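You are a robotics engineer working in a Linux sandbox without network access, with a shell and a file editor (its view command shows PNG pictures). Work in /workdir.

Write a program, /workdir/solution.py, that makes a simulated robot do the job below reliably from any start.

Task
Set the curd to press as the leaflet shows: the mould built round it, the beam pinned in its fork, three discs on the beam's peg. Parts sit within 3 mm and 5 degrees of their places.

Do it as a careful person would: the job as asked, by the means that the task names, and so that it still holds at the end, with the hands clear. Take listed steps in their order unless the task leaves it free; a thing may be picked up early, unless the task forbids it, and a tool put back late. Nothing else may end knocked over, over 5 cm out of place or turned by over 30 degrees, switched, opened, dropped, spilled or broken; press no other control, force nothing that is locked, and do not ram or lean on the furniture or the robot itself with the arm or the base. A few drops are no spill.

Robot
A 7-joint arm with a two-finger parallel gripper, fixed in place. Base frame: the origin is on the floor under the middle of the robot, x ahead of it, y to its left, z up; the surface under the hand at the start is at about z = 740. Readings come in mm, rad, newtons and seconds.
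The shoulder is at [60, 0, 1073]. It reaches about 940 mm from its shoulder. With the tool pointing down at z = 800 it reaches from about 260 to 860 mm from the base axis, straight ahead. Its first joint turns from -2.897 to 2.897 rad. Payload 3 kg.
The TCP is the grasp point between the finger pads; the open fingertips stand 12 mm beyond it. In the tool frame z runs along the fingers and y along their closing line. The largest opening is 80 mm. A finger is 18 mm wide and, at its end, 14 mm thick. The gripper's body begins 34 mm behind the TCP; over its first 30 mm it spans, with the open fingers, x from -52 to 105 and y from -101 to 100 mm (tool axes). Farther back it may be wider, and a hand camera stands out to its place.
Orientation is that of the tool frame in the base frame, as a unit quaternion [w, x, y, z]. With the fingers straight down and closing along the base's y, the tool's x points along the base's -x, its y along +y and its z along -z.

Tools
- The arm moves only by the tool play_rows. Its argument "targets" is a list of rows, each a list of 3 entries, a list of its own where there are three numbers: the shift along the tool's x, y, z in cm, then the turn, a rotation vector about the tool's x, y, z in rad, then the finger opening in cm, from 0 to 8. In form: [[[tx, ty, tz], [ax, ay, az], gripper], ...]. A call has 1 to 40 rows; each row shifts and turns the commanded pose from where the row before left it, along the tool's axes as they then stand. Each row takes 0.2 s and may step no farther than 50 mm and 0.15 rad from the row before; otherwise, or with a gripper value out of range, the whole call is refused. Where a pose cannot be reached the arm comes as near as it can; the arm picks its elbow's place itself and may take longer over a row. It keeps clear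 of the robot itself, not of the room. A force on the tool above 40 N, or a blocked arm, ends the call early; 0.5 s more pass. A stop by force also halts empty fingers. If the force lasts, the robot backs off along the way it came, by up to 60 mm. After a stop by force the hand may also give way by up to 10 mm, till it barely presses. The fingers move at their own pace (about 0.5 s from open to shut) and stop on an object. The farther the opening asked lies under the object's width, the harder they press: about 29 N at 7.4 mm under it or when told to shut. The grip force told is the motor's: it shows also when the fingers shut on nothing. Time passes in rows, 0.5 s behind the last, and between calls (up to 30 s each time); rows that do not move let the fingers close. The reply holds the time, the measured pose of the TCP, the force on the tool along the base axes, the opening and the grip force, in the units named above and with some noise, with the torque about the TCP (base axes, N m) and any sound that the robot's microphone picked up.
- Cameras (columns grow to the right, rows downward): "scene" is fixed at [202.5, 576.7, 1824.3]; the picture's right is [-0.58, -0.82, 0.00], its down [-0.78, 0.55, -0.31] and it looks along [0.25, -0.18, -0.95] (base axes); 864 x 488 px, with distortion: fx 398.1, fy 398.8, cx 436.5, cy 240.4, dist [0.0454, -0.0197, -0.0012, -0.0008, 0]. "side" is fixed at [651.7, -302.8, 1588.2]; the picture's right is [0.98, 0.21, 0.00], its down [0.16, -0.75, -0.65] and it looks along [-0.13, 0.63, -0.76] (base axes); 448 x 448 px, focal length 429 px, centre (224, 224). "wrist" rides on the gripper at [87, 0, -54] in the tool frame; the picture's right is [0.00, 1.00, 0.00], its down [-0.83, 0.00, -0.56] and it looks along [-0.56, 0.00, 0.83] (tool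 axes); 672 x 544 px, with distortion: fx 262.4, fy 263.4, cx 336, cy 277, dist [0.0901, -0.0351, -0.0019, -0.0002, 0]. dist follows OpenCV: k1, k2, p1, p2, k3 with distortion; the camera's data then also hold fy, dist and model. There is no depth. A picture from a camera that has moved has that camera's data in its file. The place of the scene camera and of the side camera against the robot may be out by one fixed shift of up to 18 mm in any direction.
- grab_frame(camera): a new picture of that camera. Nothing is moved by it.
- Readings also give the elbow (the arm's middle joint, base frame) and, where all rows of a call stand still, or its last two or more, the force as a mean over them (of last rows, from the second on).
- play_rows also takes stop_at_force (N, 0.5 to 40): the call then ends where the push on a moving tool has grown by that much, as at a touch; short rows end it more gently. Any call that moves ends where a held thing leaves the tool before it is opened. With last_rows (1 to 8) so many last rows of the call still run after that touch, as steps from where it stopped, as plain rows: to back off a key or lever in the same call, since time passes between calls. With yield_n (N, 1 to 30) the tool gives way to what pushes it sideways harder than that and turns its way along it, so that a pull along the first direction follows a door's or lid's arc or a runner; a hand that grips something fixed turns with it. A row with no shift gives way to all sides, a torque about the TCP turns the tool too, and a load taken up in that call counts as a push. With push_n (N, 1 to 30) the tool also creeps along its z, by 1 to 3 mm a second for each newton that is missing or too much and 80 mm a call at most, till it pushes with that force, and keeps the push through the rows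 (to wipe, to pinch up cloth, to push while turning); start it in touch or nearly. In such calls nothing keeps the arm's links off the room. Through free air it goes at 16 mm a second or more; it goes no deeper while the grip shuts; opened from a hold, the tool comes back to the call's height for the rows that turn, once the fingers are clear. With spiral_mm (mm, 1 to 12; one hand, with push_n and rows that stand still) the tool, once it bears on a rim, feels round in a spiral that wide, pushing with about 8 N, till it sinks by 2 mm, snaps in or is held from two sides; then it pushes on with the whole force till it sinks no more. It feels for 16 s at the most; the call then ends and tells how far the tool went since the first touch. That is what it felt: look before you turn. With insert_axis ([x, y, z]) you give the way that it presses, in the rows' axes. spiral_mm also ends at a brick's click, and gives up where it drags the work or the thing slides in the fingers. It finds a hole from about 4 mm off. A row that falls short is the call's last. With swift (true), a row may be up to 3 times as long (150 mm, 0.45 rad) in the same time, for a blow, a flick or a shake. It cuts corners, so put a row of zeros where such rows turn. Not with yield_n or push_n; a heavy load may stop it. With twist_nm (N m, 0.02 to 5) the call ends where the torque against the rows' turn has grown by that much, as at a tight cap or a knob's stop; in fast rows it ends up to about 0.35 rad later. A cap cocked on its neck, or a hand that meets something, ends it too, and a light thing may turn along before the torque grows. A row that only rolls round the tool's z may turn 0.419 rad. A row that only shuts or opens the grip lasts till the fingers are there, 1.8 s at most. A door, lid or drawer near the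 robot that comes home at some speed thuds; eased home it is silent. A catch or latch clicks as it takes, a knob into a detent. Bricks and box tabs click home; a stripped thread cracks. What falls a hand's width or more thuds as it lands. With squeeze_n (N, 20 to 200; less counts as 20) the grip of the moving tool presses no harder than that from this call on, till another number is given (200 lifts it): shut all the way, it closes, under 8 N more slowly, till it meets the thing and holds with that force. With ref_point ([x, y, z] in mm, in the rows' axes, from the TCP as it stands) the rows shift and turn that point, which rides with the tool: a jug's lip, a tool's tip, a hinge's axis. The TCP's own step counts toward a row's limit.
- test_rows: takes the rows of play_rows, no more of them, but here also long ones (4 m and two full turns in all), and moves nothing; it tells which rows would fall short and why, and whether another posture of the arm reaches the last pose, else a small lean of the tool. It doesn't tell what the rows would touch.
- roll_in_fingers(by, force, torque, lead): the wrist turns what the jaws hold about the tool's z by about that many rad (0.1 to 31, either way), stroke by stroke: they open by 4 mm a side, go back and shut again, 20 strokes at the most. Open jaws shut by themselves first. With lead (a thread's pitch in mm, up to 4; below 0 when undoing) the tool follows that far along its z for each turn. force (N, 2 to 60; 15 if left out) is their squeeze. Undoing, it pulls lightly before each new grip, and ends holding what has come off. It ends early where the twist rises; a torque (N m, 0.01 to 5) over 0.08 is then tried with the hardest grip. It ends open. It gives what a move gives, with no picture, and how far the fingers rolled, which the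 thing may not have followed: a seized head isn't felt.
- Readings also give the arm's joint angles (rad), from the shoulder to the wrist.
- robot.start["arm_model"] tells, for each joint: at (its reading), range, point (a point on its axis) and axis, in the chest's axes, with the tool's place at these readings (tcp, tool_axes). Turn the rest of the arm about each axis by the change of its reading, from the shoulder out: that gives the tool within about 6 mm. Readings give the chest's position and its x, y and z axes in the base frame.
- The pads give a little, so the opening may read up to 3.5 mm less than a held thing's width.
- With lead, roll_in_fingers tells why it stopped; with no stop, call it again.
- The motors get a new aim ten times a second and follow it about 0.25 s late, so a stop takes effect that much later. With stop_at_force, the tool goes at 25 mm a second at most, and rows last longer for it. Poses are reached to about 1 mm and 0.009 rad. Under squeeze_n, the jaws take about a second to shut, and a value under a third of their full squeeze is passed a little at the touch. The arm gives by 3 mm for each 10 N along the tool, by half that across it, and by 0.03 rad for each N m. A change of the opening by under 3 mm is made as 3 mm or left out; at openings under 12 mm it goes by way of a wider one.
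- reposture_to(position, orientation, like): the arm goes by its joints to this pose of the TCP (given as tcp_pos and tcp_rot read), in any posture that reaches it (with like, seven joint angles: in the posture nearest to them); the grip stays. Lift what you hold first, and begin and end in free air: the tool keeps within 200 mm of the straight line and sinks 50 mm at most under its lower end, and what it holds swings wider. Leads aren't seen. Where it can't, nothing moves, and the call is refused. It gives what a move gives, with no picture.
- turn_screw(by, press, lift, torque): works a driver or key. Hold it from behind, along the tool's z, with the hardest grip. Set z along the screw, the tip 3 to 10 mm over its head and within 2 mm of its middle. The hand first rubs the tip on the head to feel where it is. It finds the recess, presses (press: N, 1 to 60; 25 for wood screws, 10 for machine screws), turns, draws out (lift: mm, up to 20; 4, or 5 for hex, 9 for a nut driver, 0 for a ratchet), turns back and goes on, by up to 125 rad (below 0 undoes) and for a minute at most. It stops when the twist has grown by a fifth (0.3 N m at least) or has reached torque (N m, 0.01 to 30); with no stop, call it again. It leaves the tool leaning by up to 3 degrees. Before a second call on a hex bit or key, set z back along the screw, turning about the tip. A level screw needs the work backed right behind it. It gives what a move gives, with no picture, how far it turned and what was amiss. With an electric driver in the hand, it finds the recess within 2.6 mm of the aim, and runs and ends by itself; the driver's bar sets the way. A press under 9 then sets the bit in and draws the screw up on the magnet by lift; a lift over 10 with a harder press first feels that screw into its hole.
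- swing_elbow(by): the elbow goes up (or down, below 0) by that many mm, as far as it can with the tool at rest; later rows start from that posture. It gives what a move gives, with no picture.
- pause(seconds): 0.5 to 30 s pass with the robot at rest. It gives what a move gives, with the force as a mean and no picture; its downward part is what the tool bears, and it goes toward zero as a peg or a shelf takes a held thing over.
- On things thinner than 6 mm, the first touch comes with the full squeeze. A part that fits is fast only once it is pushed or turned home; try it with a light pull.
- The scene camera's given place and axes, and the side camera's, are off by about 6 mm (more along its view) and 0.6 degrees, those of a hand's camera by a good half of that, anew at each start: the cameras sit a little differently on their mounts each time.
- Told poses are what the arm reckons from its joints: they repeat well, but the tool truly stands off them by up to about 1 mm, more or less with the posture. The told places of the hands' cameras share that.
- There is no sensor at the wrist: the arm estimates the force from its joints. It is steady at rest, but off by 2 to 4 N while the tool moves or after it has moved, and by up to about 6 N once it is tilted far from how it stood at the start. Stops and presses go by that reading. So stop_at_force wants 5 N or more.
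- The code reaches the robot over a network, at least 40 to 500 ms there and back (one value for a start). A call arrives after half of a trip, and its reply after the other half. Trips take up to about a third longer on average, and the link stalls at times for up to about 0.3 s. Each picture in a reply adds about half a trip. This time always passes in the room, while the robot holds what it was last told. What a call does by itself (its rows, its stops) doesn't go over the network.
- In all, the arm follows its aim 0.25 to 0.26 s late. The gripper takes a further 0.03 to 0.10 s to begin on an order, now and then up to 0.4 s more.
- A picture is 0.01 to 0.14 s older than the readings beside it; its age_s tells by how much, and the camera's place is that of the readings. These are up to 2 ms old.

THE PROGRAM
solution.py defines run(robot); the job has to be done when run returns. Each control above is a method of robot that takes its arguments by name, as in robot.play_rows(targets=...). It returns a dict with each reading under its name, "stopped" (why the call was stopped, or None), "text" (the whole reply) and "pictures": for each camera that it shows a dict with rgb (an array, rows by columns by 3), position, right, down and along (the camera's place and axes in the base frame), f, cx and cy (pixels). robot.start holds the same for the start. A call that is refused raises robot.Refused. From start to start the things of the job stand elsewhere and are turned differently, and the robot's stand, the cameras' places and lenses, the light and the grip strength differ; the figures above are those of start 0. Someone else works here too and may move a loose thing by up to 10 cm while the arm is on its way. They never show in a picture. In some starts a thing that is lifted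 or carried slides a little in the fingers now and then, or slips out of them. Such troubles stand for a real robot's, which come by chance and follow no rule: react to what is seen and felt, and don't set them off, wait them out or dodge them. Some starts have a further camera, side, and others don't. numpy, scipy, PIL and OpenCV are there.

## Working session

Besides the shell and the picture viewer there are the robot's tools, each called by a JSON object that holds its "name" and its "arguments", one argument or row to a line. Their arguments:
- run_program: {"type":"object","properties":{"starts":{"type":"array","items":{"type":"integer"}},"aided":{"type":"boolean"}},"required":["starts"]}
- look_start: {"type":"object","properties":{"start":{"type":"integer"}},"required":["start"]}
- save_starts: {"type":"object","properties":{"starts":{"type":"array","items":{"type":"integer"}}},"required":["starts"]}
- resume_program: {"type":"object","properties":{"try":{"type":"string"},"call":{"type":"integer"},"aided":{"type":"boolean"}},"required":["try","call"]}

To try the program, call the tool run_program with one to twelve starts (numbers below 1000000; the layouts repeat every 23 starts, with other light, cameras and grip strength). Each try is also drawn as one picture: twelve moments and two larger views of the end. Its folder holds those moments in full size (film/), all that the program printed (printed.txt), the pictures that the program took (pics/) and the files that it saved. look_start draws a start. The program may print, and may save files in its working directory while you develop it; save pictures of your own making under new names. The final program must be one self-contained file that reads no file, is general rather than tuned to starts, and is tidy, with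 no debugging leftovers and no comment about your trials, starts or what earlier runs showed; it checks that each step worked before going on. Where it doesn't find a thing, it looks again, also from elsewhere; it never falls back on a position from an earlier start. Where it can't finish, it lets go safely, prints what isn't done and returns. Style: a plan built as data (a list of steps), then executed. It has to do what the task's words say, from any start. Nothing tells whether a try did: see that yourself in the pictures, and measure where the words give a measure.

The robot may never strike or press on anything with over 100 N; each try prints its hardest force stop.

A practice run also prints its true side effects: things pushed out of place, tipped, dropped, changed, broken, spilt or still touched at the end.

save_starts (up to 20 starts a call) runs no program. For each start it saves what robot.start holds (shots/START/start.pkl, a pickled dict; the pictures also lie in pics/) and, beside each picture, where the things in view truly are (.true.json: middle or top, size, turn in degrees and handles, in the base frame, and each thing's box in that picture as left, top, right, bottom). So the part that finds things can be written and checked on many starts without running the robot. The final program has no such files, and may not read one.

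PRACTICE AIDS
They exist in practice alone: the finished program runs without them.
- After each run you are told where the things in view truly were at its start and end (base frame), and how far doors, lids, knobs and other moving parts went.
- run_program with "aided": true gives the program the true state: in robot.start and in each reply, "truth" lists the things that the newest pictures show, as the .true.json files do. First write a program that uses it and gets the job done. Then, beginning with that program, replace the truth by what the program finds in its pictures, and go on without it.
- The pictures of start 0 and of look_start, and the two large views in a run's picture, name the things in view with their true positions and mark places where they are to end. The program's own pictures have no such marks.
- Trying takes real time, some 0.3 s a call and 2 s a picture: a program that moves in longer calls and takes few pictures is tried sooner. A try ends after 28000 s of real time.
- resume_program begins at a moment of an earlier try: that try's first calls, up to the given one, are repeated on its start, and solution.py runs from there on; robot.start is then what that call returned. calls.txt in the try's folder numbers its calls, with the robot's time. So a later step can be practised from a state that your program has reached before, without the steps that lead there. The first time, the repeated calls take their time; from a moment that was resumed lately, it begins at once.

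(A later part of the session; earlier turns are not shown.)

```bash
cd /workdir; cat src/d_find.py
```

```text
# ---------------------------------------------------------------- finding things

CELL = 2.5
ANYHOW = (8, 8, 8, 0.2, 0.2, 0.2)
OVERTURN = frame(2 * CURD.shape.centre, np.pi * X)


class Search:
    """Looks for things in a set of views, inside a rectangle (x0, y0, x1, y1) of the table."""

    def __init__(self, views, area, known):
        self.views, self.known = views, []
        self.grid = np.stack(np.meshgrid(np.arange(area[0], area[2], CELL), np.arange(area[1], area[3], CELL)), -1)
        self.covers = [view.cover([]) for view in views]
        for body in known:
            self.add(body)

    def add(self, body):
        """Take a thing as known, so that its pixels count for nothing else."""
        self.known.append(body)
        self.covers = [np.maximum(cover, view.cover([body])) for view, cover in zip(self.views, self.covers)]

    def plan_view(self, colour, heights, level=TABLE_Z):
        """Map of the columns that show the colour at all of the heights, but not on a known thing above `level`."""
        total, count = np.zeros(self.grid.shape[:2], np.float32), np.full(self.grid.shape[:2], 0.05, np.float32)
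        coarse = np.float32(self.grid[::4, ::4])
        place = np.float32(np.stack(np.meshgrid(*[np.arange(n) / 4 for n in self.grid.shape[1::-1]]), -1))
        for view, cover in zip(self.views, self.covers):
            fit, free, bare = 1.0, 1.0, np.float32(cover < level + 3)
            for z in heights:
                pixels = np.float32(view.project(np.dstack([coarse, np.full(coarse.shape[:2], z)])))
                pixels = cv2.remap(pixels, place, None, cv2.INTER_LINEAR, borderMode=cv2.BORDER_REPLICATE)
                fit = np.minimum(fit, cv2.remap(view.colour(colour), pixels, None, cv2.INTER_LINEAR))
                free = np.minimum(free, cv2.remap(bare, pixels, None, cv2.INTER_LINEAR))
            total += fit * free
            count += free
        return total / count

    def peaks(self, plan, weigh, radius, turns, number):
        """Best (score, x, y, yaw) of a template on the map; `weigh` gives it for points in its own frame."""
        half = int(radius / CELL) + 1
        cells = np.stack(np.meshgrid(*[np.arange(-half, half + 1) * CELL] * 2), -1)
        scores = np.array([cv2.filter2D(plan, -1, np.float32(weigh(cells @ flat(0, 0, 0, yaw)[:2, :2])),
                                        borderType=cv2.BORDER_CONSTANT) for yaw in turns])
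        best, found = scores.max(0), []
        for _ in range(number):
            row, col = np.unravel_index(best.argmax(), best.shape)
            if best[row, col] < 0.25:
                break
            around = np.s_[max(row - 3, 0):row + 4, max(col - 3, 0):col + 4]
            local = scores[(slice(None),) + around].reshape(len(turns), -1)
            found.append([(top, *self.grid[around].reshape(-1, 2)[cell], yaw)
                          for top, cell, yaw in zip(local.max(1), local.argmax(1), turns)
                          if top > best[row, col] - 0.06])
            best[np.linalg.norm(self.grid - self.grid[row, col], axis=2) < 0.6 * radius] = 0
        return found

    def guesses(self, kind, lie, level, number):
        """For each likely place, the poses in which the kind, lying as `lie` on `level`, fits the colours."""
        corners = apply(lie, kind.patch.points)
        middle = (corners.min(0) + corners.max(0))[:2] / 2
        radius = np.linalg.norm(corners[:, :2] - middle, axis=1).max() + 14
        steps = np.arange(-radius, radius, 1.5)
        cells = np.stack(np.meshgrid(steps, steps), -1).reshape(-1, 2) + middle
        heights = np.linspace(corners[:, 2].min() + 1, corners[:, 2].max() - 1, 24 if radius > 100 else 10)
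        slices = np.array([kind.patch.depth(apply(inv(lie), np.c_[cells, np.full(len(cells), z)]), solid=True) < 0
                           for z in heights])
        wide = slices.sum(1) > 0.6 * slices.sum(1).max()
        print_ = np.uint8(slices[wide].any(0)).reshape(len(steps), -1)
        away = cv2.distanceTransform(1 - print_, cv2.DIST_L2, 3) * 1.5

        def weigh(P):
            gap = cv2.remap(away, np.float32((P + radius) / 1.5), None, cv2.INTER_LINEAR, borderValue=99)
            inner, halo = gap < 0.5, (gap > 3) & (gap < 11)
            return inner / inner.sum() - 0.8 * halo / halo.sum()

        upright = abs(lie[2, 2]) > 0.99
        span = 2 * np.pi / (kind.symmetry if upright else 1)
        turns = [0.0] if kind.round and upright else np.linspace(0, span, int(span / min(8 / radius, 0.2)), False)
        plan = self.plan_view(kind.colour, level + heights[wide][[0, -1]], level)
        return [[flat(x, y, level, yaw) @ shifted(lie, (*-middle, 0)) for _, x, y, yaw in place]
                for place in self.peaks(plan, weigh, radius, turns, number)]

    def best_views(self, shape, pose, number=3):
        """The views that show the most of a thing, and from near."""
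        P = apply(pose, shape.points[::len(shape.points) // 40 + 1])
        worth = [view.sees(P, self.known).mean() / np.linalg.norm(view.eye - P.mean(0)) for view in self.views]
        return [self.views[i] for i in np.argsort(worth)[::-1][:number]]

    def confirm(self, kind, poses, spread=ON_TABLE, contents=()):
        """Refine the most promising of the poses: (score from 0 to 1, pose). `contents` lie in the thing."""
        members = [(kind, UPRIGHT), *contents]
        shape = Group([(member.shape, T) for member, T in members], UPRIGHT) if contents else kind.shape
        views = self.best_views(kind.shape, poses[0])
        if len(poses) > 4:
            poses = sorted(poses, key=lambda T: -support(shape, T, views[:2], self.known, 2.5)[0])[:4]
        found = []
        for pose in poses:
            pose = refine(shape, pose, views, self.known, spread)
            around = self.known + [(shape, pose)] * bool(contents)
            found.append((np.mean([evidence(member, pose @ T, views, around) for member, T in members]), pose))
        return max(found, key=lambda pair: pair[0])

    def candidates(self, kind, lies=(UPRIGHT,), level=TABLE_Z, number=3, contents=()):
        """All (score, pose) worth a look, the best first."""
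        places = [poses for lie in lies for poses in self.guesses(kind, lie, level, number)]
        if contents:
            places = [poses + [T @ HALF_TURN for T in poses] for poses in places]
        return sorted((self.confirm(kind, poses, contents=contents) for poses in places), key=lambda pair: -pair[0])

    def polish(self, kind, pose):
        return best_fit(kind, beside(pose, 6), self.best_views(kind.shape, pose), self.known)

    def levels(self):
        """The heights of the table and of the known surfaces that fill the most of the search area."""
        points = np.c_[self.grid[::2, ::2].reshape(-1, 2), np.full(self.grid[::2, ::2, 0].size, TABLE_Z)]
        eye, tops = points.mean(0) + 5000 * UP, np.full(len(points), TABLE_Z)
        for shape, T in self.known:
            length = shape.hit(apply(inv(T), eye), (points - eye) @ T[:3, :3])
            tops = np.maximum(tops, eye[2] - 5000 * length)
        heights, counts = np.unique(tops[tops > TABLE_Z + 4].round(), return_counts=True)
        return [TABLE_Z, *heights[counts > 40][np.argsort(-counts[counts > 40])[:4]]]

    def fallen(self, kind, point):
        """(score, pose) of a part that may have come to lie anyhow round a point, also on other things."""
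        poses = [pose for level in self.levels() for _, pose in self.candidates(kind, LIES[kind], level, 2)]
        if point is not None:
            poses += askew(kind.shape, *stray_edges(self.views, kind.colour, self.known, point, 90 + kind.shape.radius))

        def rated(pose):
            inside = -min(lowest(kind.shape, pose) - TABLE_Z, *(gap(kind.shape, pose, *body, 0) for body in self.known))
            return evidence(kind, pose, self.views, self.known) - 0.1 * max(inside - 1.5, 0), pose

        fits = [rated(pose) for pose in poses]
        loose = [rated(refine(kind.shape, pose, self.views, self.known, ANYHOW)) for pose in poses]
        for _, pose in sorted(loose, key=lambda fit: -fit[0])[:3]:
            loose += [rated(refine(kind.shape, pose @ frame(step), self.views, self.known, ANYHOW, (5, 4, 3, 3, 2, 2)))
                      for step in np.vstack([np.eye(3), -np.eye(3)]) * 5]
        fits += [(score - 0.04, pose) for score, pose in loose]
        score, pose = max(fits, key=lambda fit: fit[0], default=(0, UPRIGHT))
        return score, max(pose, pose @ OVERTURN, key=self.creases) if kind is CURD else pose

    def creases(self, pose):
        """How uneven the shading is where the curd has its knot; the outline does not tell top from bottom."""
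        P = apply(pose, [(x, y, CURD_H) for x in range(-12, 13, 2) for y in range(-10, 11, 2)])
        shades = [view.sample(view.project(P)).sum(1) for view in self.views
                  if unit(view.eye - P[0]) @ pose[:3, 2] > 0.4 and view.sees(P, self.known).all()]
        return max((shade.std() / shade.mean() for shade in shades), default=0)

    def table_rim(self):
        """The outline of the table top."""
        bare = cv2.erode(np.uint8(self.plan_view("table", [TABLE_Z]) > 0.7), np.ones((3, 3), np.uint8))
        _, labels, stats, _ = cv2.connectedComponentsWithStats(bare)
        largest = labels == 1 + stats[1:, cv2.CC_STAT_AREA].argmax()
        return cv2.convexHull(np.float32(self.grid[largest]))[:, 0]

    def leaflet(self):
        """The leaflet by its lower edge: table before a straight line and at its ends, but none behind it."""
        def weigh(P):
            x, y = np.abs(P[..., 0]), P[..., 1]
            inner, front = (x < 205) & (y > 4) & (y < 22), (x < 205) & (y < -6) & (y > -24)
            ends = (x > 220) & (x < 250) & (y > 0) & (y < 22)
            return 0.4 * front / front.sum() + 0.6 * ends / ends.sum() - inner / inner.sum()

        plan = self.plan_view("table", [TABLE_Z + 3])
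        places = self.peaks(plan, weigh, 252, np.linspace(0, 2 * np.pi, 120, False), 3)
        found = [self.confirm(LEAFLET, [flat(x, y, TABLE_Z, yaw) @ LEAFLET_LEAN for _, x, y, yaw in place],
                              (30, 30, 3, 0.02, 0.02, 0.3)) for place in places]
        return sorted(found, key=lambda pair: -pair[0])


def evidence(kind, pose, views, others):
    """From 0 to 1: how well edges and colour in the views agree with the thing lying at this pose."""
    edges, count = support(kind.shape, pose, views, others, {CURD: 2.0, LEAFLET: 2.5}.get(kind, 1.0))
    return edges * colour_share(kind, pose, views, others)[0] * min(count / 20, 1)


def beside(pose, step):
    """The pose, and the poses round it in its own plane."""
    steps = ((0, 0), (1, 0), (-1, 0), (0, 1), (0, -1), (1, 1), (-1, 1), (1, -1), (-1, -1))
    return [pose @ flat(dx * step, dy * step, 0) for dx, dy in steps]


def best_fit(kind, starts, views, others, spread=ON_TABLE, axes=None, prior=None):
    """(evidence, pose) of the best fit from the starting poses, which are tried until one is plainly right."""
    best = (-1.0, starts[0])
    for start in starts:
        fit = refine(kind.shape, start, views, others, spread, axes=axes, prior=prior)
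        score = evidence(kind, fit, views, others)
        if score > best[0] + 0.02:
            best = (score, fit)
        if best[0] > 0.85:
            break
    return best


def edge_planes(view):
    """For each pixel, how far off the nearest edge is, and the normal of the plane through that edge and the eye."""
    image = cv2.GaussianBlur(np.log(view.rgb + 40), (0, 0), 0.7)
    dx, dy = (cv2.Sobel(image, -1, *order) * 500 for order in ((1, 0), (0, 1)))
    edges = cv2.Canny(np.int16(dx), np.int16(dy), 50, 110, L2gradient=True) > 0
    xx, xy, yy = (cv2.GaussianBlur((a * b).sum(2), (0, 0), 1.2)[edges] for a, b in ((dx, dx), (dx, dy), (dy, dy)))
    angle, pixels = np.arctan2(2 * xy, xx - yy) / 2, np.argwhere(edges)[:, ::-1]
    normals = unit(np.cross(view.rays(pixels), view.rays(pixels + np.c_[-np.sin(angle), np.cos(angle)])))
    off, nearest = cv2.distanceTransformWithLabels(np.uint8(~edges), cv2.DIST_L2, 5, labelType=cv2.DIST_LABEL_PIXEL)
    return off, normals[nearest - 1]


def stray_edges(views, colour, known, centre, reach):
    """Points and directions of a colour's edges in space that several views agree on and nothing known explains."""
    planes, found = [edge_planes(view) for view in views], []
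    tops = [apply(T, shape.bounds)[:, 2].max() for shape, T in known if shape.depth(apply(inv(T), [centre]))[0] < 60]
    heights = np.arange(TABLE_Z - 3, max(tops + [TABLE_Z + 20]) + 70, 1.5)
    for view, (off, _) in zip(views, planes):
        wanted = cv2.dilate(np.uint8(view.colour(colour) > 0.5), np.ones((5, 5), np.uint8))
        for shape, T in known:
            P, tangents = visible_edges(view, shape, T, known)[:2]
            ends = view.project(apply(T, P[:, None] + np.array([[-2], [2]]) * tangents[:, None]))
            cv2.polylines(wanted, list(np.int32(ends + 0.5)), False, 0, 2)
        rays = view.rays(np.argwhere((off == 0) & (wanted > 0))[::2, ::-1])
        P = view.eye + rays[:, None] * ((heights - view.eye[2]) / np.minimum(rays[:, 2:], -0.1))[..., None]
        P = P[(np.linalg.norm((P - centre)[..., :2], axis=2) < reach).any(1)]
        votes, spread = np.zeros(P.shape[:2]), np.zeros(P.shape + (3,), np.float32)
        for other, (off, normals) in zip(views, planes):
            pixels = other.project(P)
            weight = np.clip(1.4 - other.sample(pixels, off), 0, 1) * other.inside(pixels)
            hit = weight > 0
            normal = normals[tuple(np.int32(pixels[hit] + 0.5).T[::-1])]
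            votes += weight
            spread[hit] += weight[hit, None, None] * normal[:, None] * normal[..., None]
        likely = votes > 2.2
        votes[likely] -= 60 * np.linalg.eigvalsh(spread[likely])[:, 0]
        best = np.arange(len(P)), np.where(likely, votes, 0).argmax(1)
        values, vectors = np.linalg.eigh(spread[best])
        found.append(np.c_[P[best], vectors[..., 0]][(votes[best] > 2.2) & (values[:, 1] > 0.06)])
    found = np.vstack(found)
    found = found[np.unique(np.int32(found[:, :3] / 2.5), axis=0, return_index=True)[1]]
    clear = np.min([found[:, 2] - TABLE_Z] + [shape.depth(apply(inv(T), found[:, :3])) for shape, T in known], 0)
    found = found[(clear > 2) & (np.linalg.norm((found[:, :3] - centre)[:, :2], axis=1) < reach)]
    return found[:, :3], found[:, 3:]


def snap(shape, pose, points, directions):
    """Pull a shape's edges onto edges in space: (number of points that then lie on them, pose)."""
    tree = cKDTree(shape.points)
    for reach in (10, 8, 6, 5, 4, 3, 3, 2.5):
        local, along = apply(inv(pose), points), directions @ pose[:3, :3]
        apart, index = tree.query(local, 12)
        apart += 100 * (np.abs((shape.tangents[index] * along[:, None]).sum(2)) < 0.93)
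        close = apart.min(1) < reach
        index = index[np.arange(len(index)), apart.argmin(1)][close]
        P, tangents = shape.points[index], shape.tangents[index]
        across = np.eye(3) - tangents[:, None] * tangents[..., None]
        J = np.concatenate([across, np.cross((P - shape.centre)[:, None], across)], 2).reshape(-1, 6)
        miss = (across @ (local[close] - P)[..., None]).ravel()
        step = np.linalg.solve(J.T @ J + np.diag([0.3] * 3 + [100] * 3), J.T @ miss)
        pose = pose @ frame(shape.centre + step[:3], step[3:]) @ frame(-shape.centre)
    return len(set(index)), pose


def askew(shape, points, directions, number=12):
    """Poses, turned any way, in which a shape's edges run along the most of the edges in space."""
    P, tangents, peaks = shape.points[shape.convex], shape.tangents[shape.convex], []
    P, tangents = P[::len(P) // 150 + 1], tangents[::len(P) // 150 + 1]
    for R in Rotation.random(5000, random_state=0).as_matrix() if len(points) > 10 else ():
        seen, own = np.nonzero(np.abs(directions @ R @ tangents.T) > 0.96)
        if len(seen):
            places = points[seen] - (P[own] - shape.centre) @ R.T
            _, first, count = np.unique(np.int32(places / 7) @ (1, 1000, 1000000), return_index=True, return_counts=True)
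            peaks.append((count.max(), frame(places[first[count.argmax()]] - R @ shape.centre, R)))
    fits = [snap(shape, pose, points, directions) for _, pose in sorted(peaks, key=lambda peak: -peak[0])[:150]]
    poses = []
    for _, pose in sorted(fits, key=lambda fit: -fit[0]):
        if all(np.abs(apply(pose, shape.bounds) - apply(T, shape.bounds)).max() > 3 for T in poses):
            poses.append(pose)
    return poses[:number]
```

```bash
cd /workdir; cat src/e_arm.py src/f_plan.py
```

```text
# ---------------------------------------------------------------- the arm

DOWN = frame(rot=np.diag([-1.0, 1, -1]))
MAX_ROWS = 40


class Trouble(Exception):
    """Something did not go as planned; the text says what."""


class Linkage:
    """The arm's geometry: which poses it reaches with ease, and where its links are then."""

    def __init__(self, start):
        model = start["arm_model"]
        chest = frame(start["chest position"], np.array(start["chest axes"], float).T)
        self.rest, self.range = np.array(model["at"]), np.array(model["range"])
        self.points, self.axes = apply(chest, model["point"]), unit(model["axis"]) @ chest[:3, :3].T
        self.tool = chest @ frame(model["tcp"], Rotation.from_matrix(np.array(model["tool_axes"]).T).as_matrix())
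        self.shoulder = self.points[1]

    def polar(self, point):
        """Radius and bearing of a point about the first joint."""
        x, y = (point - self.shoulder)[:2]
        return np.hypot(x, y), np.arctan2(y, x)

    def split(self, tool):
        """Radius, bearing, height, heading and lean of a tool pose. The heading is the one the wrist can take."""
        radius, bearing = self.polar(tool[:3, 3])
        middle = bearing - self.range[6].mean()
        heading = middle + wrap(yaw_of(tool @ DOWN) - middle)
        return np.r_[radius, bearing, tool[2, 3], heading, rotvec(flat(0, 0, 0, -heading) @ tool @ DOWN)]

    def join(self, values):
        radius, bearing, z, heading = values[:4]
        x, y = self.shoulder[:2] + radius * np.array([np.cos(bearing), np.sin(bearing)])
        return flat(x, y, z, heading) @ frame(rot=values[4:]) @ DOWN

    def drawn_in(self, tool, radius, z):
        """An upright pose on the tool's bearing, with a heading near the tool's that is easy on the wrist."""
        _, bearing, _, heading = self.split(tool)[:4]
        twist = np.clip(bearing - heading, *(self.range[6] + (0.6, -0.6)))
        return self.join(np.r_[radius, bearing, z, bearing - twist, 0, 0, 0])

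    def forward(self, angles):
        """A point on each joint's axis, the axes, and the tool's pose."""
        T, points, axes = np.eye(4), [], []
        for point, axis, turn in zip(self.points, self.axes, angles - self.rest):
            points.append(apply(T, point))
            axes.append(T[:3, :3] @ axis)
            R = cv2.Rodrigues(axis * turn)[0]
            T = T @ frame(point - R @ point, R)
        return np.array(points), np.array(axes), T @ self.tool

    def may_reach(self, tool):
        """A quick test that rules out poses which are plainly too far."""
        wrist = apply(tool, (0, 0, -207)) - self.shoulder
        ahead = abs(wrist @ tool[:3, 2])
        return np.hypot(ahead, np.sqrt(wrist @ wrist - ahead ** 2) - 88) < 718

    def posture(self, tool):
        """Joint angles with the elbow up that reach the pose, or None."""
        _, bearing, _, heading = self.split(tool)[:4]
        angles = np.array([bearing, 0.4, 0, 1.7, 0, 1.1, bearing - heading])
        moving = np.arange(7) != 2
        for _ in range(14):
            points, axes, now = self.forward(angles)
            miss = np.r_[(tool - now)[:3, 3] / 300, cv2.Rodrigues(tool[:3, :3] @ now[:3, :3].T)[0].ravel()]
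            if np.abs(miss).max() < 0.003:
                return angles
            J = np.c_[np.cross(axes, now[:3, 3] - points) / 300, axes].T * moving
            step = J.T @ np.linalg.solve(J @ J.T + 1e-3 * np.eye(6), miss)
            angles = np.clip(angles + step / max(1, np.abs(step).max() / 0.7), *self.range.T)
        return None

    def strain(self, angles):
        """0 for an easy posture, growing to 1 at a joint's limit or with the arm stretched out."""
        room = np.minimum(angles - self.range[:, 0], self.range[:, 1] - angles).min()
        stretch = np.linalg.norm(self.forward(angles)[0][5] - self.shoulder)
        return max(0, 1 - room / 0.4, (stretch - 660) / 55, (270 - stretch) / 85)

    def links(self, angles):
        """Centres and radii of balls that cover the wrist and the forearm."""
        points, axes, tool = self.forward(angles)
        wrist, forearm, side = points[5], axes[4], axes[5]
        balls = [(apply(tool, (0, 0, -z)), 49) for z in (140, 175, 210, 245)]
        balls.append(((wrist + balls[2][0]) / 2, 52))
        balls += [(wrist - back * forearm + out * side, radius) for back, out, radius in (
            (0, 0, 53), (0, 45, 55), (0, 85, 52), (55, 85, 47), (105, 75, 48), (160, 50, 56), (215, 15, 62),
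            (270, 0, 62), (330, 0, 66))]
        return np.array([ball[0] for ball in balls]), np.array([ball[1] for ball in balls])

    def swing(self, a, b, pace=35.0):
        """Poses from a to b, in an arc about the first joint, about `pace` mm apart."""
        a, b = self.split(a), self.split(b)
        d = np.abs(b - a)
        length = np.linalg.norm([d[0], d[1] * max(a[0], b[0]), d[2]])
        count = int(max(length / pace, (d[3] + np.linalg.norm(d[4:])) * 300 / pace)) + 1
        return [self.join(a + (b - a) * (i + 1) / count) for i in range(count)]


def straight(a, b, pace):
    """Poses on the line from a to b, at most `pace` mm apart."""
    step = offset(b, a)
    count = int(max(np.linalg.norm(step[:3]) / pace, np.linalg.norm(step[3:]) / min(0.1, pace / 100))) + 1
    return [nudged(a, step * (i + 1) / count) for i in range(count)]


def distance(a, b):
    return np.linalg.norm((a - b)[:3, 3])


class Arm:
    """Moves the tool. `tool` is its measured pose, `aim` the pose that the arm is holding it toward."""

    def __init__(self, robot):
        self.robot, self.linkage = robot, Linkage(robot.start)
        self.opening, self.held_width = min(robot.start["grip_width"], 80.0), 0.0
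        self.read(robot.start)
        self.aim = self.tool

    def read(self, reply):
        w, x, y, z = reply["tcp_rot"]
        self.tool = frame(reply["tcp_pos"], Rotation.from_quat([x, y, z, w]).as_matrix())
        self.width, self.stopped, self.elbow = reply["grip_width"], reply["stopped"], np.array(reply["elbow"])

    def reckon(self, path, in_touch):
        """The aim after a call. Small misses are mostly friction, so only a part of them is believed."""
        if self.stopped and (not in_touch or "measured" in self.stopped):
            return self.tool
        if self.stopped:
            fine = [T for a, b in zip(path, path[1:]) for T in straight(a, b, 0.1)]
            return min(fine, key=lambda T: distance(T, self.tool))
        miss = offset(self.tool, path[-1])
        shares = 0.3 + 0.3 * np.linalg.norm(miss[:3]), 0.2 + 40 * np.linalg.norm(miss[3:])
        return path[-1] if in_touch else nudged(path[-1], miss * np.minimum(np.repeat(shares, 3), 1))

    def play(self, poses, **options):
        """Go through the poses; tells why the arm stopped early, if it did."""
        for i in range(0, len(poses), MAX_ROWS):
            path = [self.aim] + poses[i:i + MAX_ROWS]
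            steps = [inv(a) @ b for a, b in zip(path, path[1:])]
            rows = [[(step[:3, 3] / 10).tolist(), rotvec(step).tolist(), self.opening / 10] for step in steps]
            self.read(self.robot.play_rows(targets=rows, **options))
            self.aim = self.reckon(path, "stop_at_force" in options)
            if self.width < self.held_width - 3.5:
                raise Trouble("it slipped out of the fingers")
            if self.stopped:
                break
        return self.stopped

    def follow(self, poses):
        """Go through free air."""
        if self.play(poses + poses[-1:]):
            raise Trouble(f"the arm stopped on its way ({self.stopped})")

    def move(self, target, pace=20.0, within=1.0):
        """Go straight to a pose through free air, and close in on it."""
        for _ in range(4):
            self.follow(straight(self.aim, target, pace))
            if distance(self.tool, target) < within and np.linalg.norm(offset(self.tool, target)[3:]) < 0.011 * within:
                return
        if distance(self.tool, target) > 2 * within + 2:
            raise Trouble("the arm does not reach its aim")

    def feel(self, target, near, pace=1.0, force=6.0):
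        """Go toward a pose until something is in the way; tells whether the tool came within `near` of it."""
        return not self.play(straight(self.aim, target, pace), stop_at_force=force) or distance(self.tool, target) < near

    def grip(self, opening, **options):
        self.opening, self.held_width = float(np.clip(opening, 0, 80)), 0.0
        self.play([self.aim] * 3, **options)

    def raise_elbow(self):
        """The elbow drifts sideways by itself; bring it back to where the plans expect it."""
        angles = self.linkage.posture(self.tool)
        if angles is not None and np.linalg.norm(self.linkage.forward(angles)[0][3] - self.elbow) > 35:
            self.read(self.robot.swing_elbow(by=200))
            self.aim = self.tool


# ---------------------------------------------------------------- grips and routes

LEANS = np.radians([0, 8, -8, 16, -16, 25, -25, 35, -35, 45, -45])
COMPASS = np.linspace(0, 2 * np.pi, 16, endpoint=False)
FINGERTIPS = np.array([9.5, 14.5, 12.0])
STEEP = np.radians(np.arange(-63, 64, 7))
SKEWS = np.radians(np.arange(-35, 36, 5))
# The room that the fingers, the gripper's body and the arm's links need at least, and would like to have (mm).
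NEED, WISH = np.array([0.8, 3.0, 5.0]), np.array([3.0, 12.0, 35.0])
CARRY_ROOM, CARRY_HEIGHT = 18.0, 85.0
PLAY = 5.0  # The fingers open by this much on each side of a part.


class Grip:
    """The tool's pose in a part's frame, the width between the pads, and how little we like it."""

    def __init__(self, pose, width, cost):
        self.pose, self.width, self.cost = pose, width, cost


def pinches(width, closing, tips, way=-UP, leans=LEANS):
    """Grips that close along `closing`, with the fingertips coming along `way` as far as one of `tips`.
    A tip is x, y, z and its cost."""
    grips = []
    for *tip, cost in tips:
        for side in (1, -1):
            axes = frame(rot=np.array([np.cross(side * closing, way), side * closing, way]).T)
            for lean in leans:
                tcp = np.array(tip) - way * (12 * np.cos(lean) + 9.5 * abs(np.sin(lean)))
                grips.append(Grip(shifted(axes @ frame(rot=lean * Y), tcp), width,
                                  cost + (2.0 if lean < 0 else 1.5) * lean ** 2))
    return grips


GRIPS = {
    BEAKER: (pinches(51, Y, [(0, 0, 26, 0), (0, 0, 33, 0.7)])
             + pinches(49, Y, [(10, 0, z, 2) for z in (22, 32)], X, STEEP)
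             + pinches(46, Y, [(0, 0, 22, 2)], UP, STEEP)),
    DRAIN: (pinches(6, Y, [(x, 52, 13.8, abs(x) / 50) for x in (0, 18, -18, 36, -36, 55, -55)])
            + pinches(6, X, [(x, y, 13.8, 0.8 + abs(y) / 60) for x in (72, -72) for y in (0, 18, -18, 35, -35)])
            + pinches(6, Y, [(x, -52, 13.8, 0.6 + abs(x) / 60) for x in (26, -26, 55, -55)])
            + pinches(26, X, [(0, -68, 8.5, 1.5)])),
    SHORT: (pinches(8, Y, [(x, 0, z, abs(abs(x) - 18) / 40 + (z - 41) / 20)
                           for x in (18, -18, 8, -8, 32, -32) for z in (41, 47, 54)])
            + pinches(8, Y, [(x, 0, 55, 2) for x in (-18, -5)], X, STEEP)
            + pinches(66.2, UP, [(x, -2.4, 33.1, 2) for x in (-18, -5, 5, 18)], -Y, STEEP)),
    LONG: (pinches(8, Y, [(x, 0, 46.5, abs(x) / 20) for x in (0, 14, -14, 28, -28)])
           + pinches(8, Y, [(x, 0, 50, 2) for x in (-36, -25)], X, STEEP)
           + pinches(59.3, UP, [(x, -2.4, 29.65, 2) for x in (-30, -15, 15, 30)], -Y, STEEP)),
    CURD: (pinches(50, Y, [(x, 0, z, abs(x) / 20 + (z - 16) / 15) for x in (0, 10, -10, 20, -20) for z in (16, 23, 29)])
           + pinches(50, Y, [(x, 0, 22, 2) for x in (-10, -18)], X, STEEP)
           + pinches(43, UP, [(x, 2, 22, 2) for x in (-10, 10)], -Y, STEEP)),
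    LID: ([grip for turn in np.radians([0, 22.5, -22.5, 45, -45, 67.5, -67.5, 90])
           for grip in pinches(28, flat(0, 0, 0, turn)[:3, 0], [(0, 0, 15, 0.3 * abs(turn))])]
          + pinches(54, Y, [(x, 0, 6, 3) for x in (-15, 0)], X, STEEP)
          + pinches(54, Y, [(x, 0, 14, 3) for x in (-10, 10)], UP, STEEP)),
    PEG: (pinches(21.6, Y, [(0, 0, 22, 0), (0, 0, 29, 0.6)])
          + pinches(21.6, Y, [(8.5, 0, z, 2) for z in (26, 33)], X, STEEP)
          + pinches(21.6, Y, [(0, 0, 26, 2)], UP, STEEP)),
    BEAM: pinches(16, Y, [(x, 0, z, abs(x + 85) / 90 + (z - 4) / 10) for x in range(-100, 100, 15)
                          for z in (4, 10, 15)]),
    PIN: (pinches(18.8, X, [(0, -12.8, -7.5, 0), (0, -15, -7.5, 0.4)])
          + pinches(18.8, X, [(0, -17, 0, 2)], -Y, STEEP)),
    DISC: pinches(53, Y, [(0, 0, 2, 0), (0, 0, 5, 1), (0, 0, 7.5, 3)]),
}
ROLLS = {SHORT: (0, 0.1, -0.1), LONG: (0, 0.1, -0.1), DRAIN: (0, 0.1, -0.1, 0.2, -0.2, 0.3, -0.3)}


def alike(kind, pose):
    """The poses in which a thing looks and works the same."""
    count = 24 if kind.round else kind.symmetry
    return [pose @ flat(0, 0, 0, 2 * np.pi * i / count) for i in range(count)]


def room_for(shape, pose, bodies, enough=30.0):
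    """How far a shape is from the table and from the bodies, up to `enough`."""
    least = min(lowest(shape, pose) - TABLE_Z, enough)
    for body in bodies:
        if least > 0:
            least = gap(shape, pose, *body, least)
    return least


def roofed(shapes, bodies):
    """Whether something hangs over the shapes, so that they cannot be lifted straight up."""
    floor = min(lowest(*shape) for shape in shapes)
    return any(gap(shape, raised(T, height), *roof, 9) < 8 for roof in bodies if lowest(*roof) > floor + 55
               for height in range(20, 260, 25) for shape, T in shapes)


def lies_over(body, shape, pose):
    """Whether a body keeps a shape from coming to a pose, or leaving it, straight up."""
    return (lowest(*body) > lowest(shape, pose) - 4
            and any(gap(shape, raised(pose, height), *body, 0) < -1.5 for height in range(0, 150, 10)))


class Move:
    """A way to take a part from the pose `source` to the pose `goal`: it is gripped at `pick`, from `opening`."""

    def __init__(self, cost=np.inf, grip=None, source=None, pick=None, opening=0.0, goal=None):
        self.cost, self.grip, self.source, self.pick, self.opening, self.goal = cost, grip, source, pick, opening, goal


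class Planner:
    """Finds poses and ways that the arm can take without touching anything."""

    def __init__(self, linkage):
        self.linkage = linkage

    def link_room(self, angles, bodies):
        centres, radii = self.linkage.links(angles)
        heights = np.array([body.shape.centre @ body.pose[2, :3] + body.pose[2, 3] + body.shape.radius for body in bodies])
        tall = [body for body, top in zip(bodies, heights) if top + WISH[2] > (centres[:, 2] - radii).min()]
        distances = [centres[:, 2] - TABLE_Z] + [shape.depth(apply(inv(T), centres), solid=True) for shape, T in tall]
        return (np.min(distances, 0) - radii).min()

    def cost(self, tool, opening, bodies):
        """How awkward it is to come down to a pose from above; inf if it cannot be done."""
        if tool[2, 2] > -0.3 or abs(tool[2, 1]) > 0.35 or not self.linkage.may_reach(tool):
            return np.inf
        rooms = WISH.copy()
        for i, (shape, T) in zip((1, 0, 0), hand_bodies(tool, opening)):
            rooms[i] = room_for(shape, T, bodies, rooms[i])
            if rooms[i] < NEED[i]:
                return np.inf
        if roofed(hand_bodies(tool, 80), bodies):
            return np.inf
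        angles, above = self.linkage.posture(tool), self.linkage.posture(raised(tool, 110))
        if angles is None or above is None:
            return np.inf
        rooms[2], strain = self.link_room(angles, bodies), max(self.linkage.strain(angles), self.linkage.strain(above))
        if rooms[2] < NEED[2] or strain > 0.94:
            return np.inf
        _, bearing, _, heading = self.linkage.split(tool)[:4]
        tight = np.clip((WISH - rooms) / (WISH - NEED), 0, 1)
        return 2 * strain ** 2 + 2 * (tight ** 2).sum() + 0.04 * (heading - bearing) ** 2

    def pick(self, kind, grip, source, bodies, limit):
        """The best way to close a grip on a part. With the hand rolled, the closing pads tip the part up."""
        best, bottom = Move(limit), lowest(kind.shape, source)
        around = bodies + [Body(kind, source)]
        for roll in ROLLS.get(kind, (0,)):
            extra = grip.cost + (roll != 0) + (roll / 0.2) ** 2
            for T in alike(kind, source) if extra < best.cost else ():
                tool = T @ grip.pose
                side = tool[:3, 1] * np.sign(roll)
                pivot = frame(np.r_[tool[:2, 3] + side[:2] * grip.width / 2, bottom])
                tip = pivot @ frame(rot=np.cross(UP, side) * abs(roll)) @ inv(pivot)
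                opening = min(80, grip.width + 2 * (PLAY + (tool[2, 3] + 10 - bottom) * abs(roll)))
                if lowest(kind.shape, tip @ T) > bottom - 1.5:
                    cost = extra + self.cost(tip @ tool, opening, around)
                    if cost < best.cost:
                        best = Move(cost, grip, T, tip @ tool, opening)
        return best

    def transfer(self, kind, source, goals, bodies, run_up=np.zeros(3), limit=np.inf, grips=None):
        """The best move of a part to one of the goals, which it comes to from `run_up` beside."""
        best, grips = Move(limit), sorted(grips or GRIPS[kind], key=lambda grip: grip.cost)
        for grip in () if roofed([(kind.shape, source)], bodies) else grips:
            move = self.pick(kind, grip, source, bodies, best.cost - 0.05)
            if move.grip:
                cost, goal = self.put(kind, grip, goals, bodies, run_up)
                if move.cost + cost < best.cost:
                    best = Move(move.cost + cost, grip, move.source, move.pick, move.opening, goal)
        return best

    def put(self, kind, grip, goals, bodies, run_up=np.zeros(3)):
        """(cost, pose) of the goal at which a part held in the grip is left most easily."""
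        return min(((max(self.cost(shifted(T @ grip.pose, share * run_up), min(grip.width + 2 * PLAY, 80),
                                   bodies + [Body(kind, goal)]) for share in range(1 + run_up.any())), T)
                    for goal in goals for T in alike(kind, goal)), key=lambda pair: pair[0], default=(np.inf, None))

    def touches(self, body, bodies):
        """(cost, tool pose) of the ways to set the shut fingertips on top of a part, the best first."""
        eye, size = body.middle + 1000 * UP, np.ptp(body.shape.bounds, axis=0)
        grid = np.indices((3, 3, 1)).reshape(3, -1).T - (1, 1, 0)
        rays = apply(body.pose, body.shape.centre + 0.3 * size * grid) - eye
        lengths = body.shape.hit(apply(inv(body.pose), eye), rays @ body.pose[:3, :3])
        spots = [eye + length * ray for length, ray in zip(lengths, rays) if np.isfinite(length)]
        spots.append(max(apply(body.pose, body.shape.points), key=lambda point: point[2]))
        options = []
        for heading, lean, roll in product(COMPASS, (0, -0.25, 0.25, 0.5, 0.75), (0, 0.17, -0.17, 0.33, -0.33)):
            axes = flat(0, 0, 0, yaw_of(bodies[0].pose) + heading) @ frame(rot=(roll, -lean, 0)) @ DOWN
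            tip = apply(axes, FINGERTIPS * np.sign(-axes[2, :3].round(3)))
            for spot in spots:
                tool = shifted(axes, spot - tip + 1.5 * UP)
                effort = lean ** 2 + 4 * roll ** 2 + bool(lean and roll) + np.linalg.norm((spot - eye)[:2]) / 20
                options.append((effort + self.cost(tool, 0, bodies + [body]), tool))
        return sorted((option for option in options if np.isfinite(option[0])), key=lambda option: option[0])

    def clasp(self, body, goals, bodies):
        """The best move of a part that is held askew, between the pads' corners."""
        grips = (Grip(nudged(grip.pose, np.r_[0, 0, 0, skew * body.pose[2, :3]]), 70, grip.cost + 6 * abs(skew))
                 for grip in GRIPS[body.kind] for skew in SKEWS)
        return self.transfer(body.kind, body.pose, goals, bodies, grips=grips)

    def drag(self, body, bodies, allowed):
        """The tool pose and shift with which the fingertips slide a part to an allowed place to be gripped."""
        touches, best = self.touches(body, bodies), (np.inf, None, None)
        for heading in yaw_of(bodies[0].pose) + COMPASS:
            going = touches[:150]
            for length in range(10, 170, 10):
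                shift = length * flat(0, 0, 0, heading)[:3, 0]
                pose = shifted(body.pose, shift)
                if min(gap(body.shape, raised(pose, 2), *other, 1) for other in bodies) < 0 or not allowed(pose):
                    break
                if length % 30:
                    continue
                going = list(dropwhile(lambda way: np.isinf(self.cost(shifted(way[1], shift), 0, bodies)), going))
                if not going:
                    break
                effort = 0.3 * going[0][0] + length / 100
                for grip in () if roofed([(body.shape, pose)], bodies) else GRIPS[body.kind]:
                    move = self.pick(body.kind, grip, pose, bodies, best[0] - effort - 0.05)
                    if move.grip:
                        best = (move.cost + effort, going[0][1], shift)
        return best[1:]

    def free(self, tool, opening, bodies, load=None):
        """Whether the tool, with the (shape, pose in the tool's frame) it carries, can pass through this pose."""
        shapes = ([(load[0], tool @ load[1])] if load else []) + hand_bodies(tool, opening)
        if any(lowest(*shape) < TABLE_Z + CARRY_HEIGHT or room_for(*shape, bodies, CARRY_ROOM) < CARRY_ROOM
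               for shape in shapes):
            return False
        angles = self.linkage.posture(tool)
        return angles is not None and self.linkage.strain(angles) < 1 and self.link_room(angles, bodies) > CARRY_ROOM

    def clear_above(self, tool, *setting):
        """The lowest free pose straight above the tool."""
        poses = (raised(tool, height) for height in range(0, 300, 15))
        return next((T for T in poses if self.free(T, *setting)), raised(tool, 90))

    def highest(self, tool, z, *setting):
        """The highest free pose straight above the tool, up to the height z."""
        poses = (raised(tool, height) for height in np.arange(z - tool[2, 3], 0, -10))
        return next((T for T in poses if self.free(T, *setting)), tool)

    def route(self, start, end, *setting):
        """Poses that lead up, across at the lowest height that is free, and down to the end.
        Where that is out of reach, the arm draws in and holds the tool upright on its way."""
        first, last = self.clear_above(start, *setting), self.clear_above(end, *setting)
        for radius in (None, 560, 440):
            for z in np.arange(max(first[2, 3], last[2, 3]), TABLE_Z + 500, 20.0):
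                drawn_in = [self.linkage.drawn_in(T, radius, z) for T in (start, end) if radius]
                stops = [self.highest(first, z, *setting), *drawn_in, self.highest(last, z, *setting)]
                across = [T for a, b in zip(stops, stops[1:]) for T in self.linkage.swing(a, b)]
                if all(self.free(T, *setting) for T in across[:-1:3] + across[1:-1:3] + across[2:-1:3]):
                    up, down = straight(start, stops[0], 25), straight(stops[-1], end, 25)
                    return up + up[-1:] + across + across[-1:] + down
        raise Trouble("there is no free way for the arm")
```

```bash
cd /workdir; cat src/g_room.py
```

```text
# ---------------------------------------------------------------- what is where

KIT = ((BEAM, 1), (DRAIN, 1), (RACK, 1), (REST, 1), (LID, 1), (CURD, 1), (BEAKER, 1), (DISC, 3), (PEG, 1))
FOUND = {CURD: 0.6, BEAKER: 0.3, DISC: 0.55, BEAM: 0.52}
ROUND_ABOUT = (2.9, 2.0, 1.0, 0, -0.7, -1.4)
ANCHOR, SWING = (1.0, 1.0, 0.7, 0.003, 0.003, 0.003), (0.4, 0.3, 0.3, 0.003, 0.01, 0.01)


def found(kind, score):
    return score > FOUND.get(kind, 0.42)


def camera_over(point, heading, tilt, away):
    """The tool pose from which the camera looks at a point, tilted from straight down toward `heading`."""
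    camera = flat(*point, heading) @ frame(rot=-tilt * Y) @ DOWN @ flat(0, 0, -away, np.pi / 2)
    return camera @ inv(CAMERA)


def without(bodies, *some):
    return [body for body in bodies if body not in some]


def built_from(kind, bodies):
    """The built thing of a kind, and all that was built after it."""
    built = [body for body in bodies if body.built]
    return built[[body.kind for body in built].index(kind):]


class Room:
    """The things on the table as the hand camera has shown them, and the arm's way among them."""

    def __init__(self, robot):
        self.robot, self.arm = robot, Arm(robot)
        self.planner = Planner(self.arm.linkage)
        self.bodies, self.lost, self.mount, self.table, self.rim = [], [], np.eye(4), None, None
        self.held, self.in_hand, self.skew, self.biases = None, np.eye(4), np.eye(4), []

    def others(self, *bodies):
        return without(self.bodies, *bodies)

    def setting(self):
        """What the planner has to mind on a way: the opening, the things around and the load."""
        return self.arm.opening, self.others(self.held), self.held and (self.held.shape, self.in_hand)

    def travel(self, target):
        self.arm.follow(self.planner.route(self.arm.aim, target, *self.setting()))
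        self.arm.raise_elbow()
        if distance(self.arm.tool, target) > 3:
            self.arm.move(target, within=3.0)

    def look(self):
        picture = self.robot.grab_frame(camera="wrist")["pictures"]["wrist"]
        self.biases.append((told_pose(picture) @ inv(CAMERA) - self.arm.tool)[:3, 3])
        view = View(picture, self.arm.width, self.mount, self.table, np.median(self.biases, axis=0))
        self.skew = np.eye(4)
        if self.held:
            self.held.pose = view.tool @ self.in_hand
        return view

    def lever(self):
        """The beam and its discs, as far as they are built: they swing together in the play of the hinge."""
        return [body for body in self.bodies if body.built and body.kind in (BEAM, DISC)]

    def follow_lever(self, views):
        """Note how the beam has sunk under its load, or swung aside."""
        lever, hinge = self.lever(), self.bodies[0].pose @ frame(HINGE)
        if lever:
            swung = refine(Group(lever, hinge), hinge, views, self.others(*lever), SWING, axes=hinge)
            for body in lever:
                body.pose = swung @ inv(hinge) @ body.pose

    def anchor(self, view, base):
        """Correct a view by all that stands fast, and then by the base kind and what is built on that."""
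        for kind in dict.fromkeys((PRESS, base)):
            parts = without(built_from(kind, self.bodies), *self.lever() * (kind is not BEAM))
            pose = parts[0].pose
            skew = pose @ inv(refine(Group(parts, pose), pose, [view], self.others(*parts), ANCHOR, (4, 3, 2, 2)))
            view.correct(skew)
            self.skew = skew @ self.skew
        if self.held:
            self.held.pose = view.tool @ self.in_hand
        return view

    def look_at(self, point, turns, away, tilts=(0.45, 0.2, 0.7, 0.0, -0.25, 0.9)):
        """Pictures of a point from as many sides as there are turns (rad), where the arm can get there."""
        bearing, views = self.arm.linkage.polar(point)[1], []
        for turn in turns:
            poses = (camera_over(point, bearing + turn, tilt, away + more) for more in (0, 40, 80, 140) for tilt in tilts)
            pose = next((T for T in poses if self.planner.free(T, self.arm.opening, self.bodies)
                         and not roofed(hand_bodies(T, 80), self.bodies)), None)
            if pose is not None:
                self.travel(pose)
                views.append(self.look())
        return views

    def table_bearings(self):
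        """The first and last bearing under which the fixed camera shows table within reach."""
        view = View(self.robot.start["pictures"]["scene"])
        view.table = table_colour([view])
        bearings = np.radians(np.arange(-150, 151, 2))
        pixels = view.project(np.array([[self.arm.linkage.join(np.r_[r, bearing, TABLE_Z, 0, 0, 0, 0])[:3, 3]
                                         for r in range(250, 860, 20)] for bearing in bearings]))
        shown = bearings[((view.sample(pixels, view.colour("table")) > 0.5) & view.inside(pixels)).sum(1) > 2]
        return (shown[0], shown[-1]) if len(shown) > 20 else (bearings[30], bearings[-30])

    def sweep(self, stops):
        """Pictures of the whole table from high above it: out along it, and back with the camera turned."""
        first, last = self.table_bearings()
        bearings = np.linspace(first + 0.2, last - 0.2, stops)
        if self.arm.linkage.polar(self.arm.tool[:3, 3])[1] > bearings.mean():
            bearings = bearings[::-1]
        views = []
        for radius, turn, tilt, order in ((645, 0, 0.3, 1), (620, np.pi / 2, 0, -1)):
            for bearing in bearings[::order]:
                point = self.arm.linkage.join(np.r_[radius, bearing, TABLE_Z, 0, 0, 0, 0])[:3, 3]
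                self.travel(camera_over(point, bearing + turn, tilt, 400 / np.cos(tilt)))
                views.append(self.look())
        return views

    def search(self, views, centre=None, reach=0):
        eyes = np.array([view.eye[:2] for view in views])
        low, high = (eyes.min(0) - 450, eyes.max(0) + 450) if centre is None else (centre - reach, centre + reach)
        return Search(views, (*low[:2], *high[:2]), self.bodies)

    def survey(self):
        """Find the press, learn from it how the camera sits on the hand, and find the rest."""
        self.arm.grip(80)
        self.bodies, self.lost, views = [], [], []
        for stops in (5, 8):
            views += self.sweep(stops)
            self.table = table_colour(views)
            for view in views:
                view.table = self.table
            for _, pose in self.search(views).candidates(PRESS, number=2):
                pose, self.mount = calibrate(PRESS.shape, pose, views, [], np.eye(4))
                if evidence(PRESS, pose, views, []) > 0.6:
                    self.bodies.append(Body(PRESS, pose, built=True))
                    return self.take_stock(views)
        raise Trouble("the press is not to be seen")

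    def take_stock(self, views):
        press = self.bodies[0]
        self.bodies += [Body(LEAFLET, pose) for score, pose in self.search(views).leaflet()[:1] if score > 0.55]
        views += self.look_at(apply(press.pose, (-40, -20, PLINTH_Z)), (2.9, 1.5, 0, -1.3), 270)
        search = self.search(views)
        for kind, count in KIT:
            missing = count - self.gather(search, kind, count, CONTENTS.get(kind, ()))
            self.lost += [(kind, None, CONTENTS.get(kind, ()))] * missing
        self.rim = search.table_rim()
        press.pose, self.mount = calibrate(PRESS.shape, press.pose, views, self.others(press), self.mount)
        self.find_lost()
        return True

    def gather(self, search, kind, count, contents):
        """Add up to `count` upright things of a kind, with what they hold, to the known ones; tells how many."""
        fits, taken = search.candidates(kind, (UPRIGHT,), TABLE_Z, count + 2, contents), 0
        if not contents:
            fits = sorted((search.polish(kind, pose) for score, pose in fits if score > 0.25), key=lambda fit: -fit[0])
        for score, pose in fits:
            apart = all(distance(pose, body.pose) > 15 for body in self.bodies if body.kind is kind)
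            if taken < count and apart and found(kind, score):
                taken += 1
                holder = Body(kind, pose)
                for body in [holder] + [Body(member, pose @ T, holder=holder) for member, T in contents]:
                    self.bodies.append(body)
                    search.add(body)
        return taken

    def lose(self, body):
        """Note that a thing, with what it holds, is no longer where it was."""
        inside = [other for other in self.bodies if other.holder is body]
        self.bodies = self.others(body, *inside)
        self.lost.append((body.kind, body.middle, [(other.kind, inv(body.pose) @ other.pose) for other in inside]))

    def find_lost(self):
        self.lost = [entry for entry in self.lost if not self.find(*entry)]

    def find(self, kind, near, contents):
        """Look for a thing round the place where it was, and then all over the table; tells whether it is found."""
        best = (0.0, None)
        for close in (False,) if near is None else (True, False):
            if close:
                views = self.look_at(np.r_[near[:2], TABLE_Z + 20], ROUND_ABOUT, 300, (0.5, 0.3, 0.7, 0.1, -0.25))
                search = self.search(views, near, 150 + kind.shape.radius)
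            else:
                search = self.search(self.sweep(7))
            if kind in CONTENTS:
                if self.gather(search, kind, 1, contents):
                    return True
                continue
            best = max(best, search.fallen(kind, near if close else None), key=lambda fit: fit[0])
            if best[0] > 0.68:
                break
        if found(kind, best[0]):
            self.bodies.append(Body(kind, best[1]))
        return found(kind, best[0])

    def on_table(self, point, margin):
        return cv2.pointPolygonTest(self.rim, (float(point[0]), float(point[1])), True) > margin

    def free_spots(self, radius, bodies, near):
        """The three handiest places on the table where a thing of that radius leaves room for the hand."""
        low, high = self.rim.min(0), self.rim.max(0)
        spots = np.array([(x, y, TABLE_Z) for x in np.arange(low[0], high[0], 15) for y in np.arange(low[1], high[1], 15)
                          if self.on_table((x, y), radius + 10)])
        spare = np.min([shape.depth(apply(inv(T), spots + height * UP), solid=True) - radius - 0.4 * height
                        for shape, T in bodies for height in (5, 50, 190)], 0)
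        reach = np.array([self.arm.linkage.polar(spot)[0] for spot in spots])
        worth = np.minimum(spare, 50) - 0.25 * np.maximum(np.abs(reach - 550) - 70, 0)
        worth -= 0.02 * np.linalg.norm(spots - near, axis=1)
        worth[spare < 8] = -np.inf
        chosen = []
        while len(chosen) < 3 and np.isfinite(worth).any():
            chosen.append(spots[worth.argmax()])
            worth[np.linalg.norm(spots - chosen[-1], axis=1) < 70] = -np.inf
        return chosen
```

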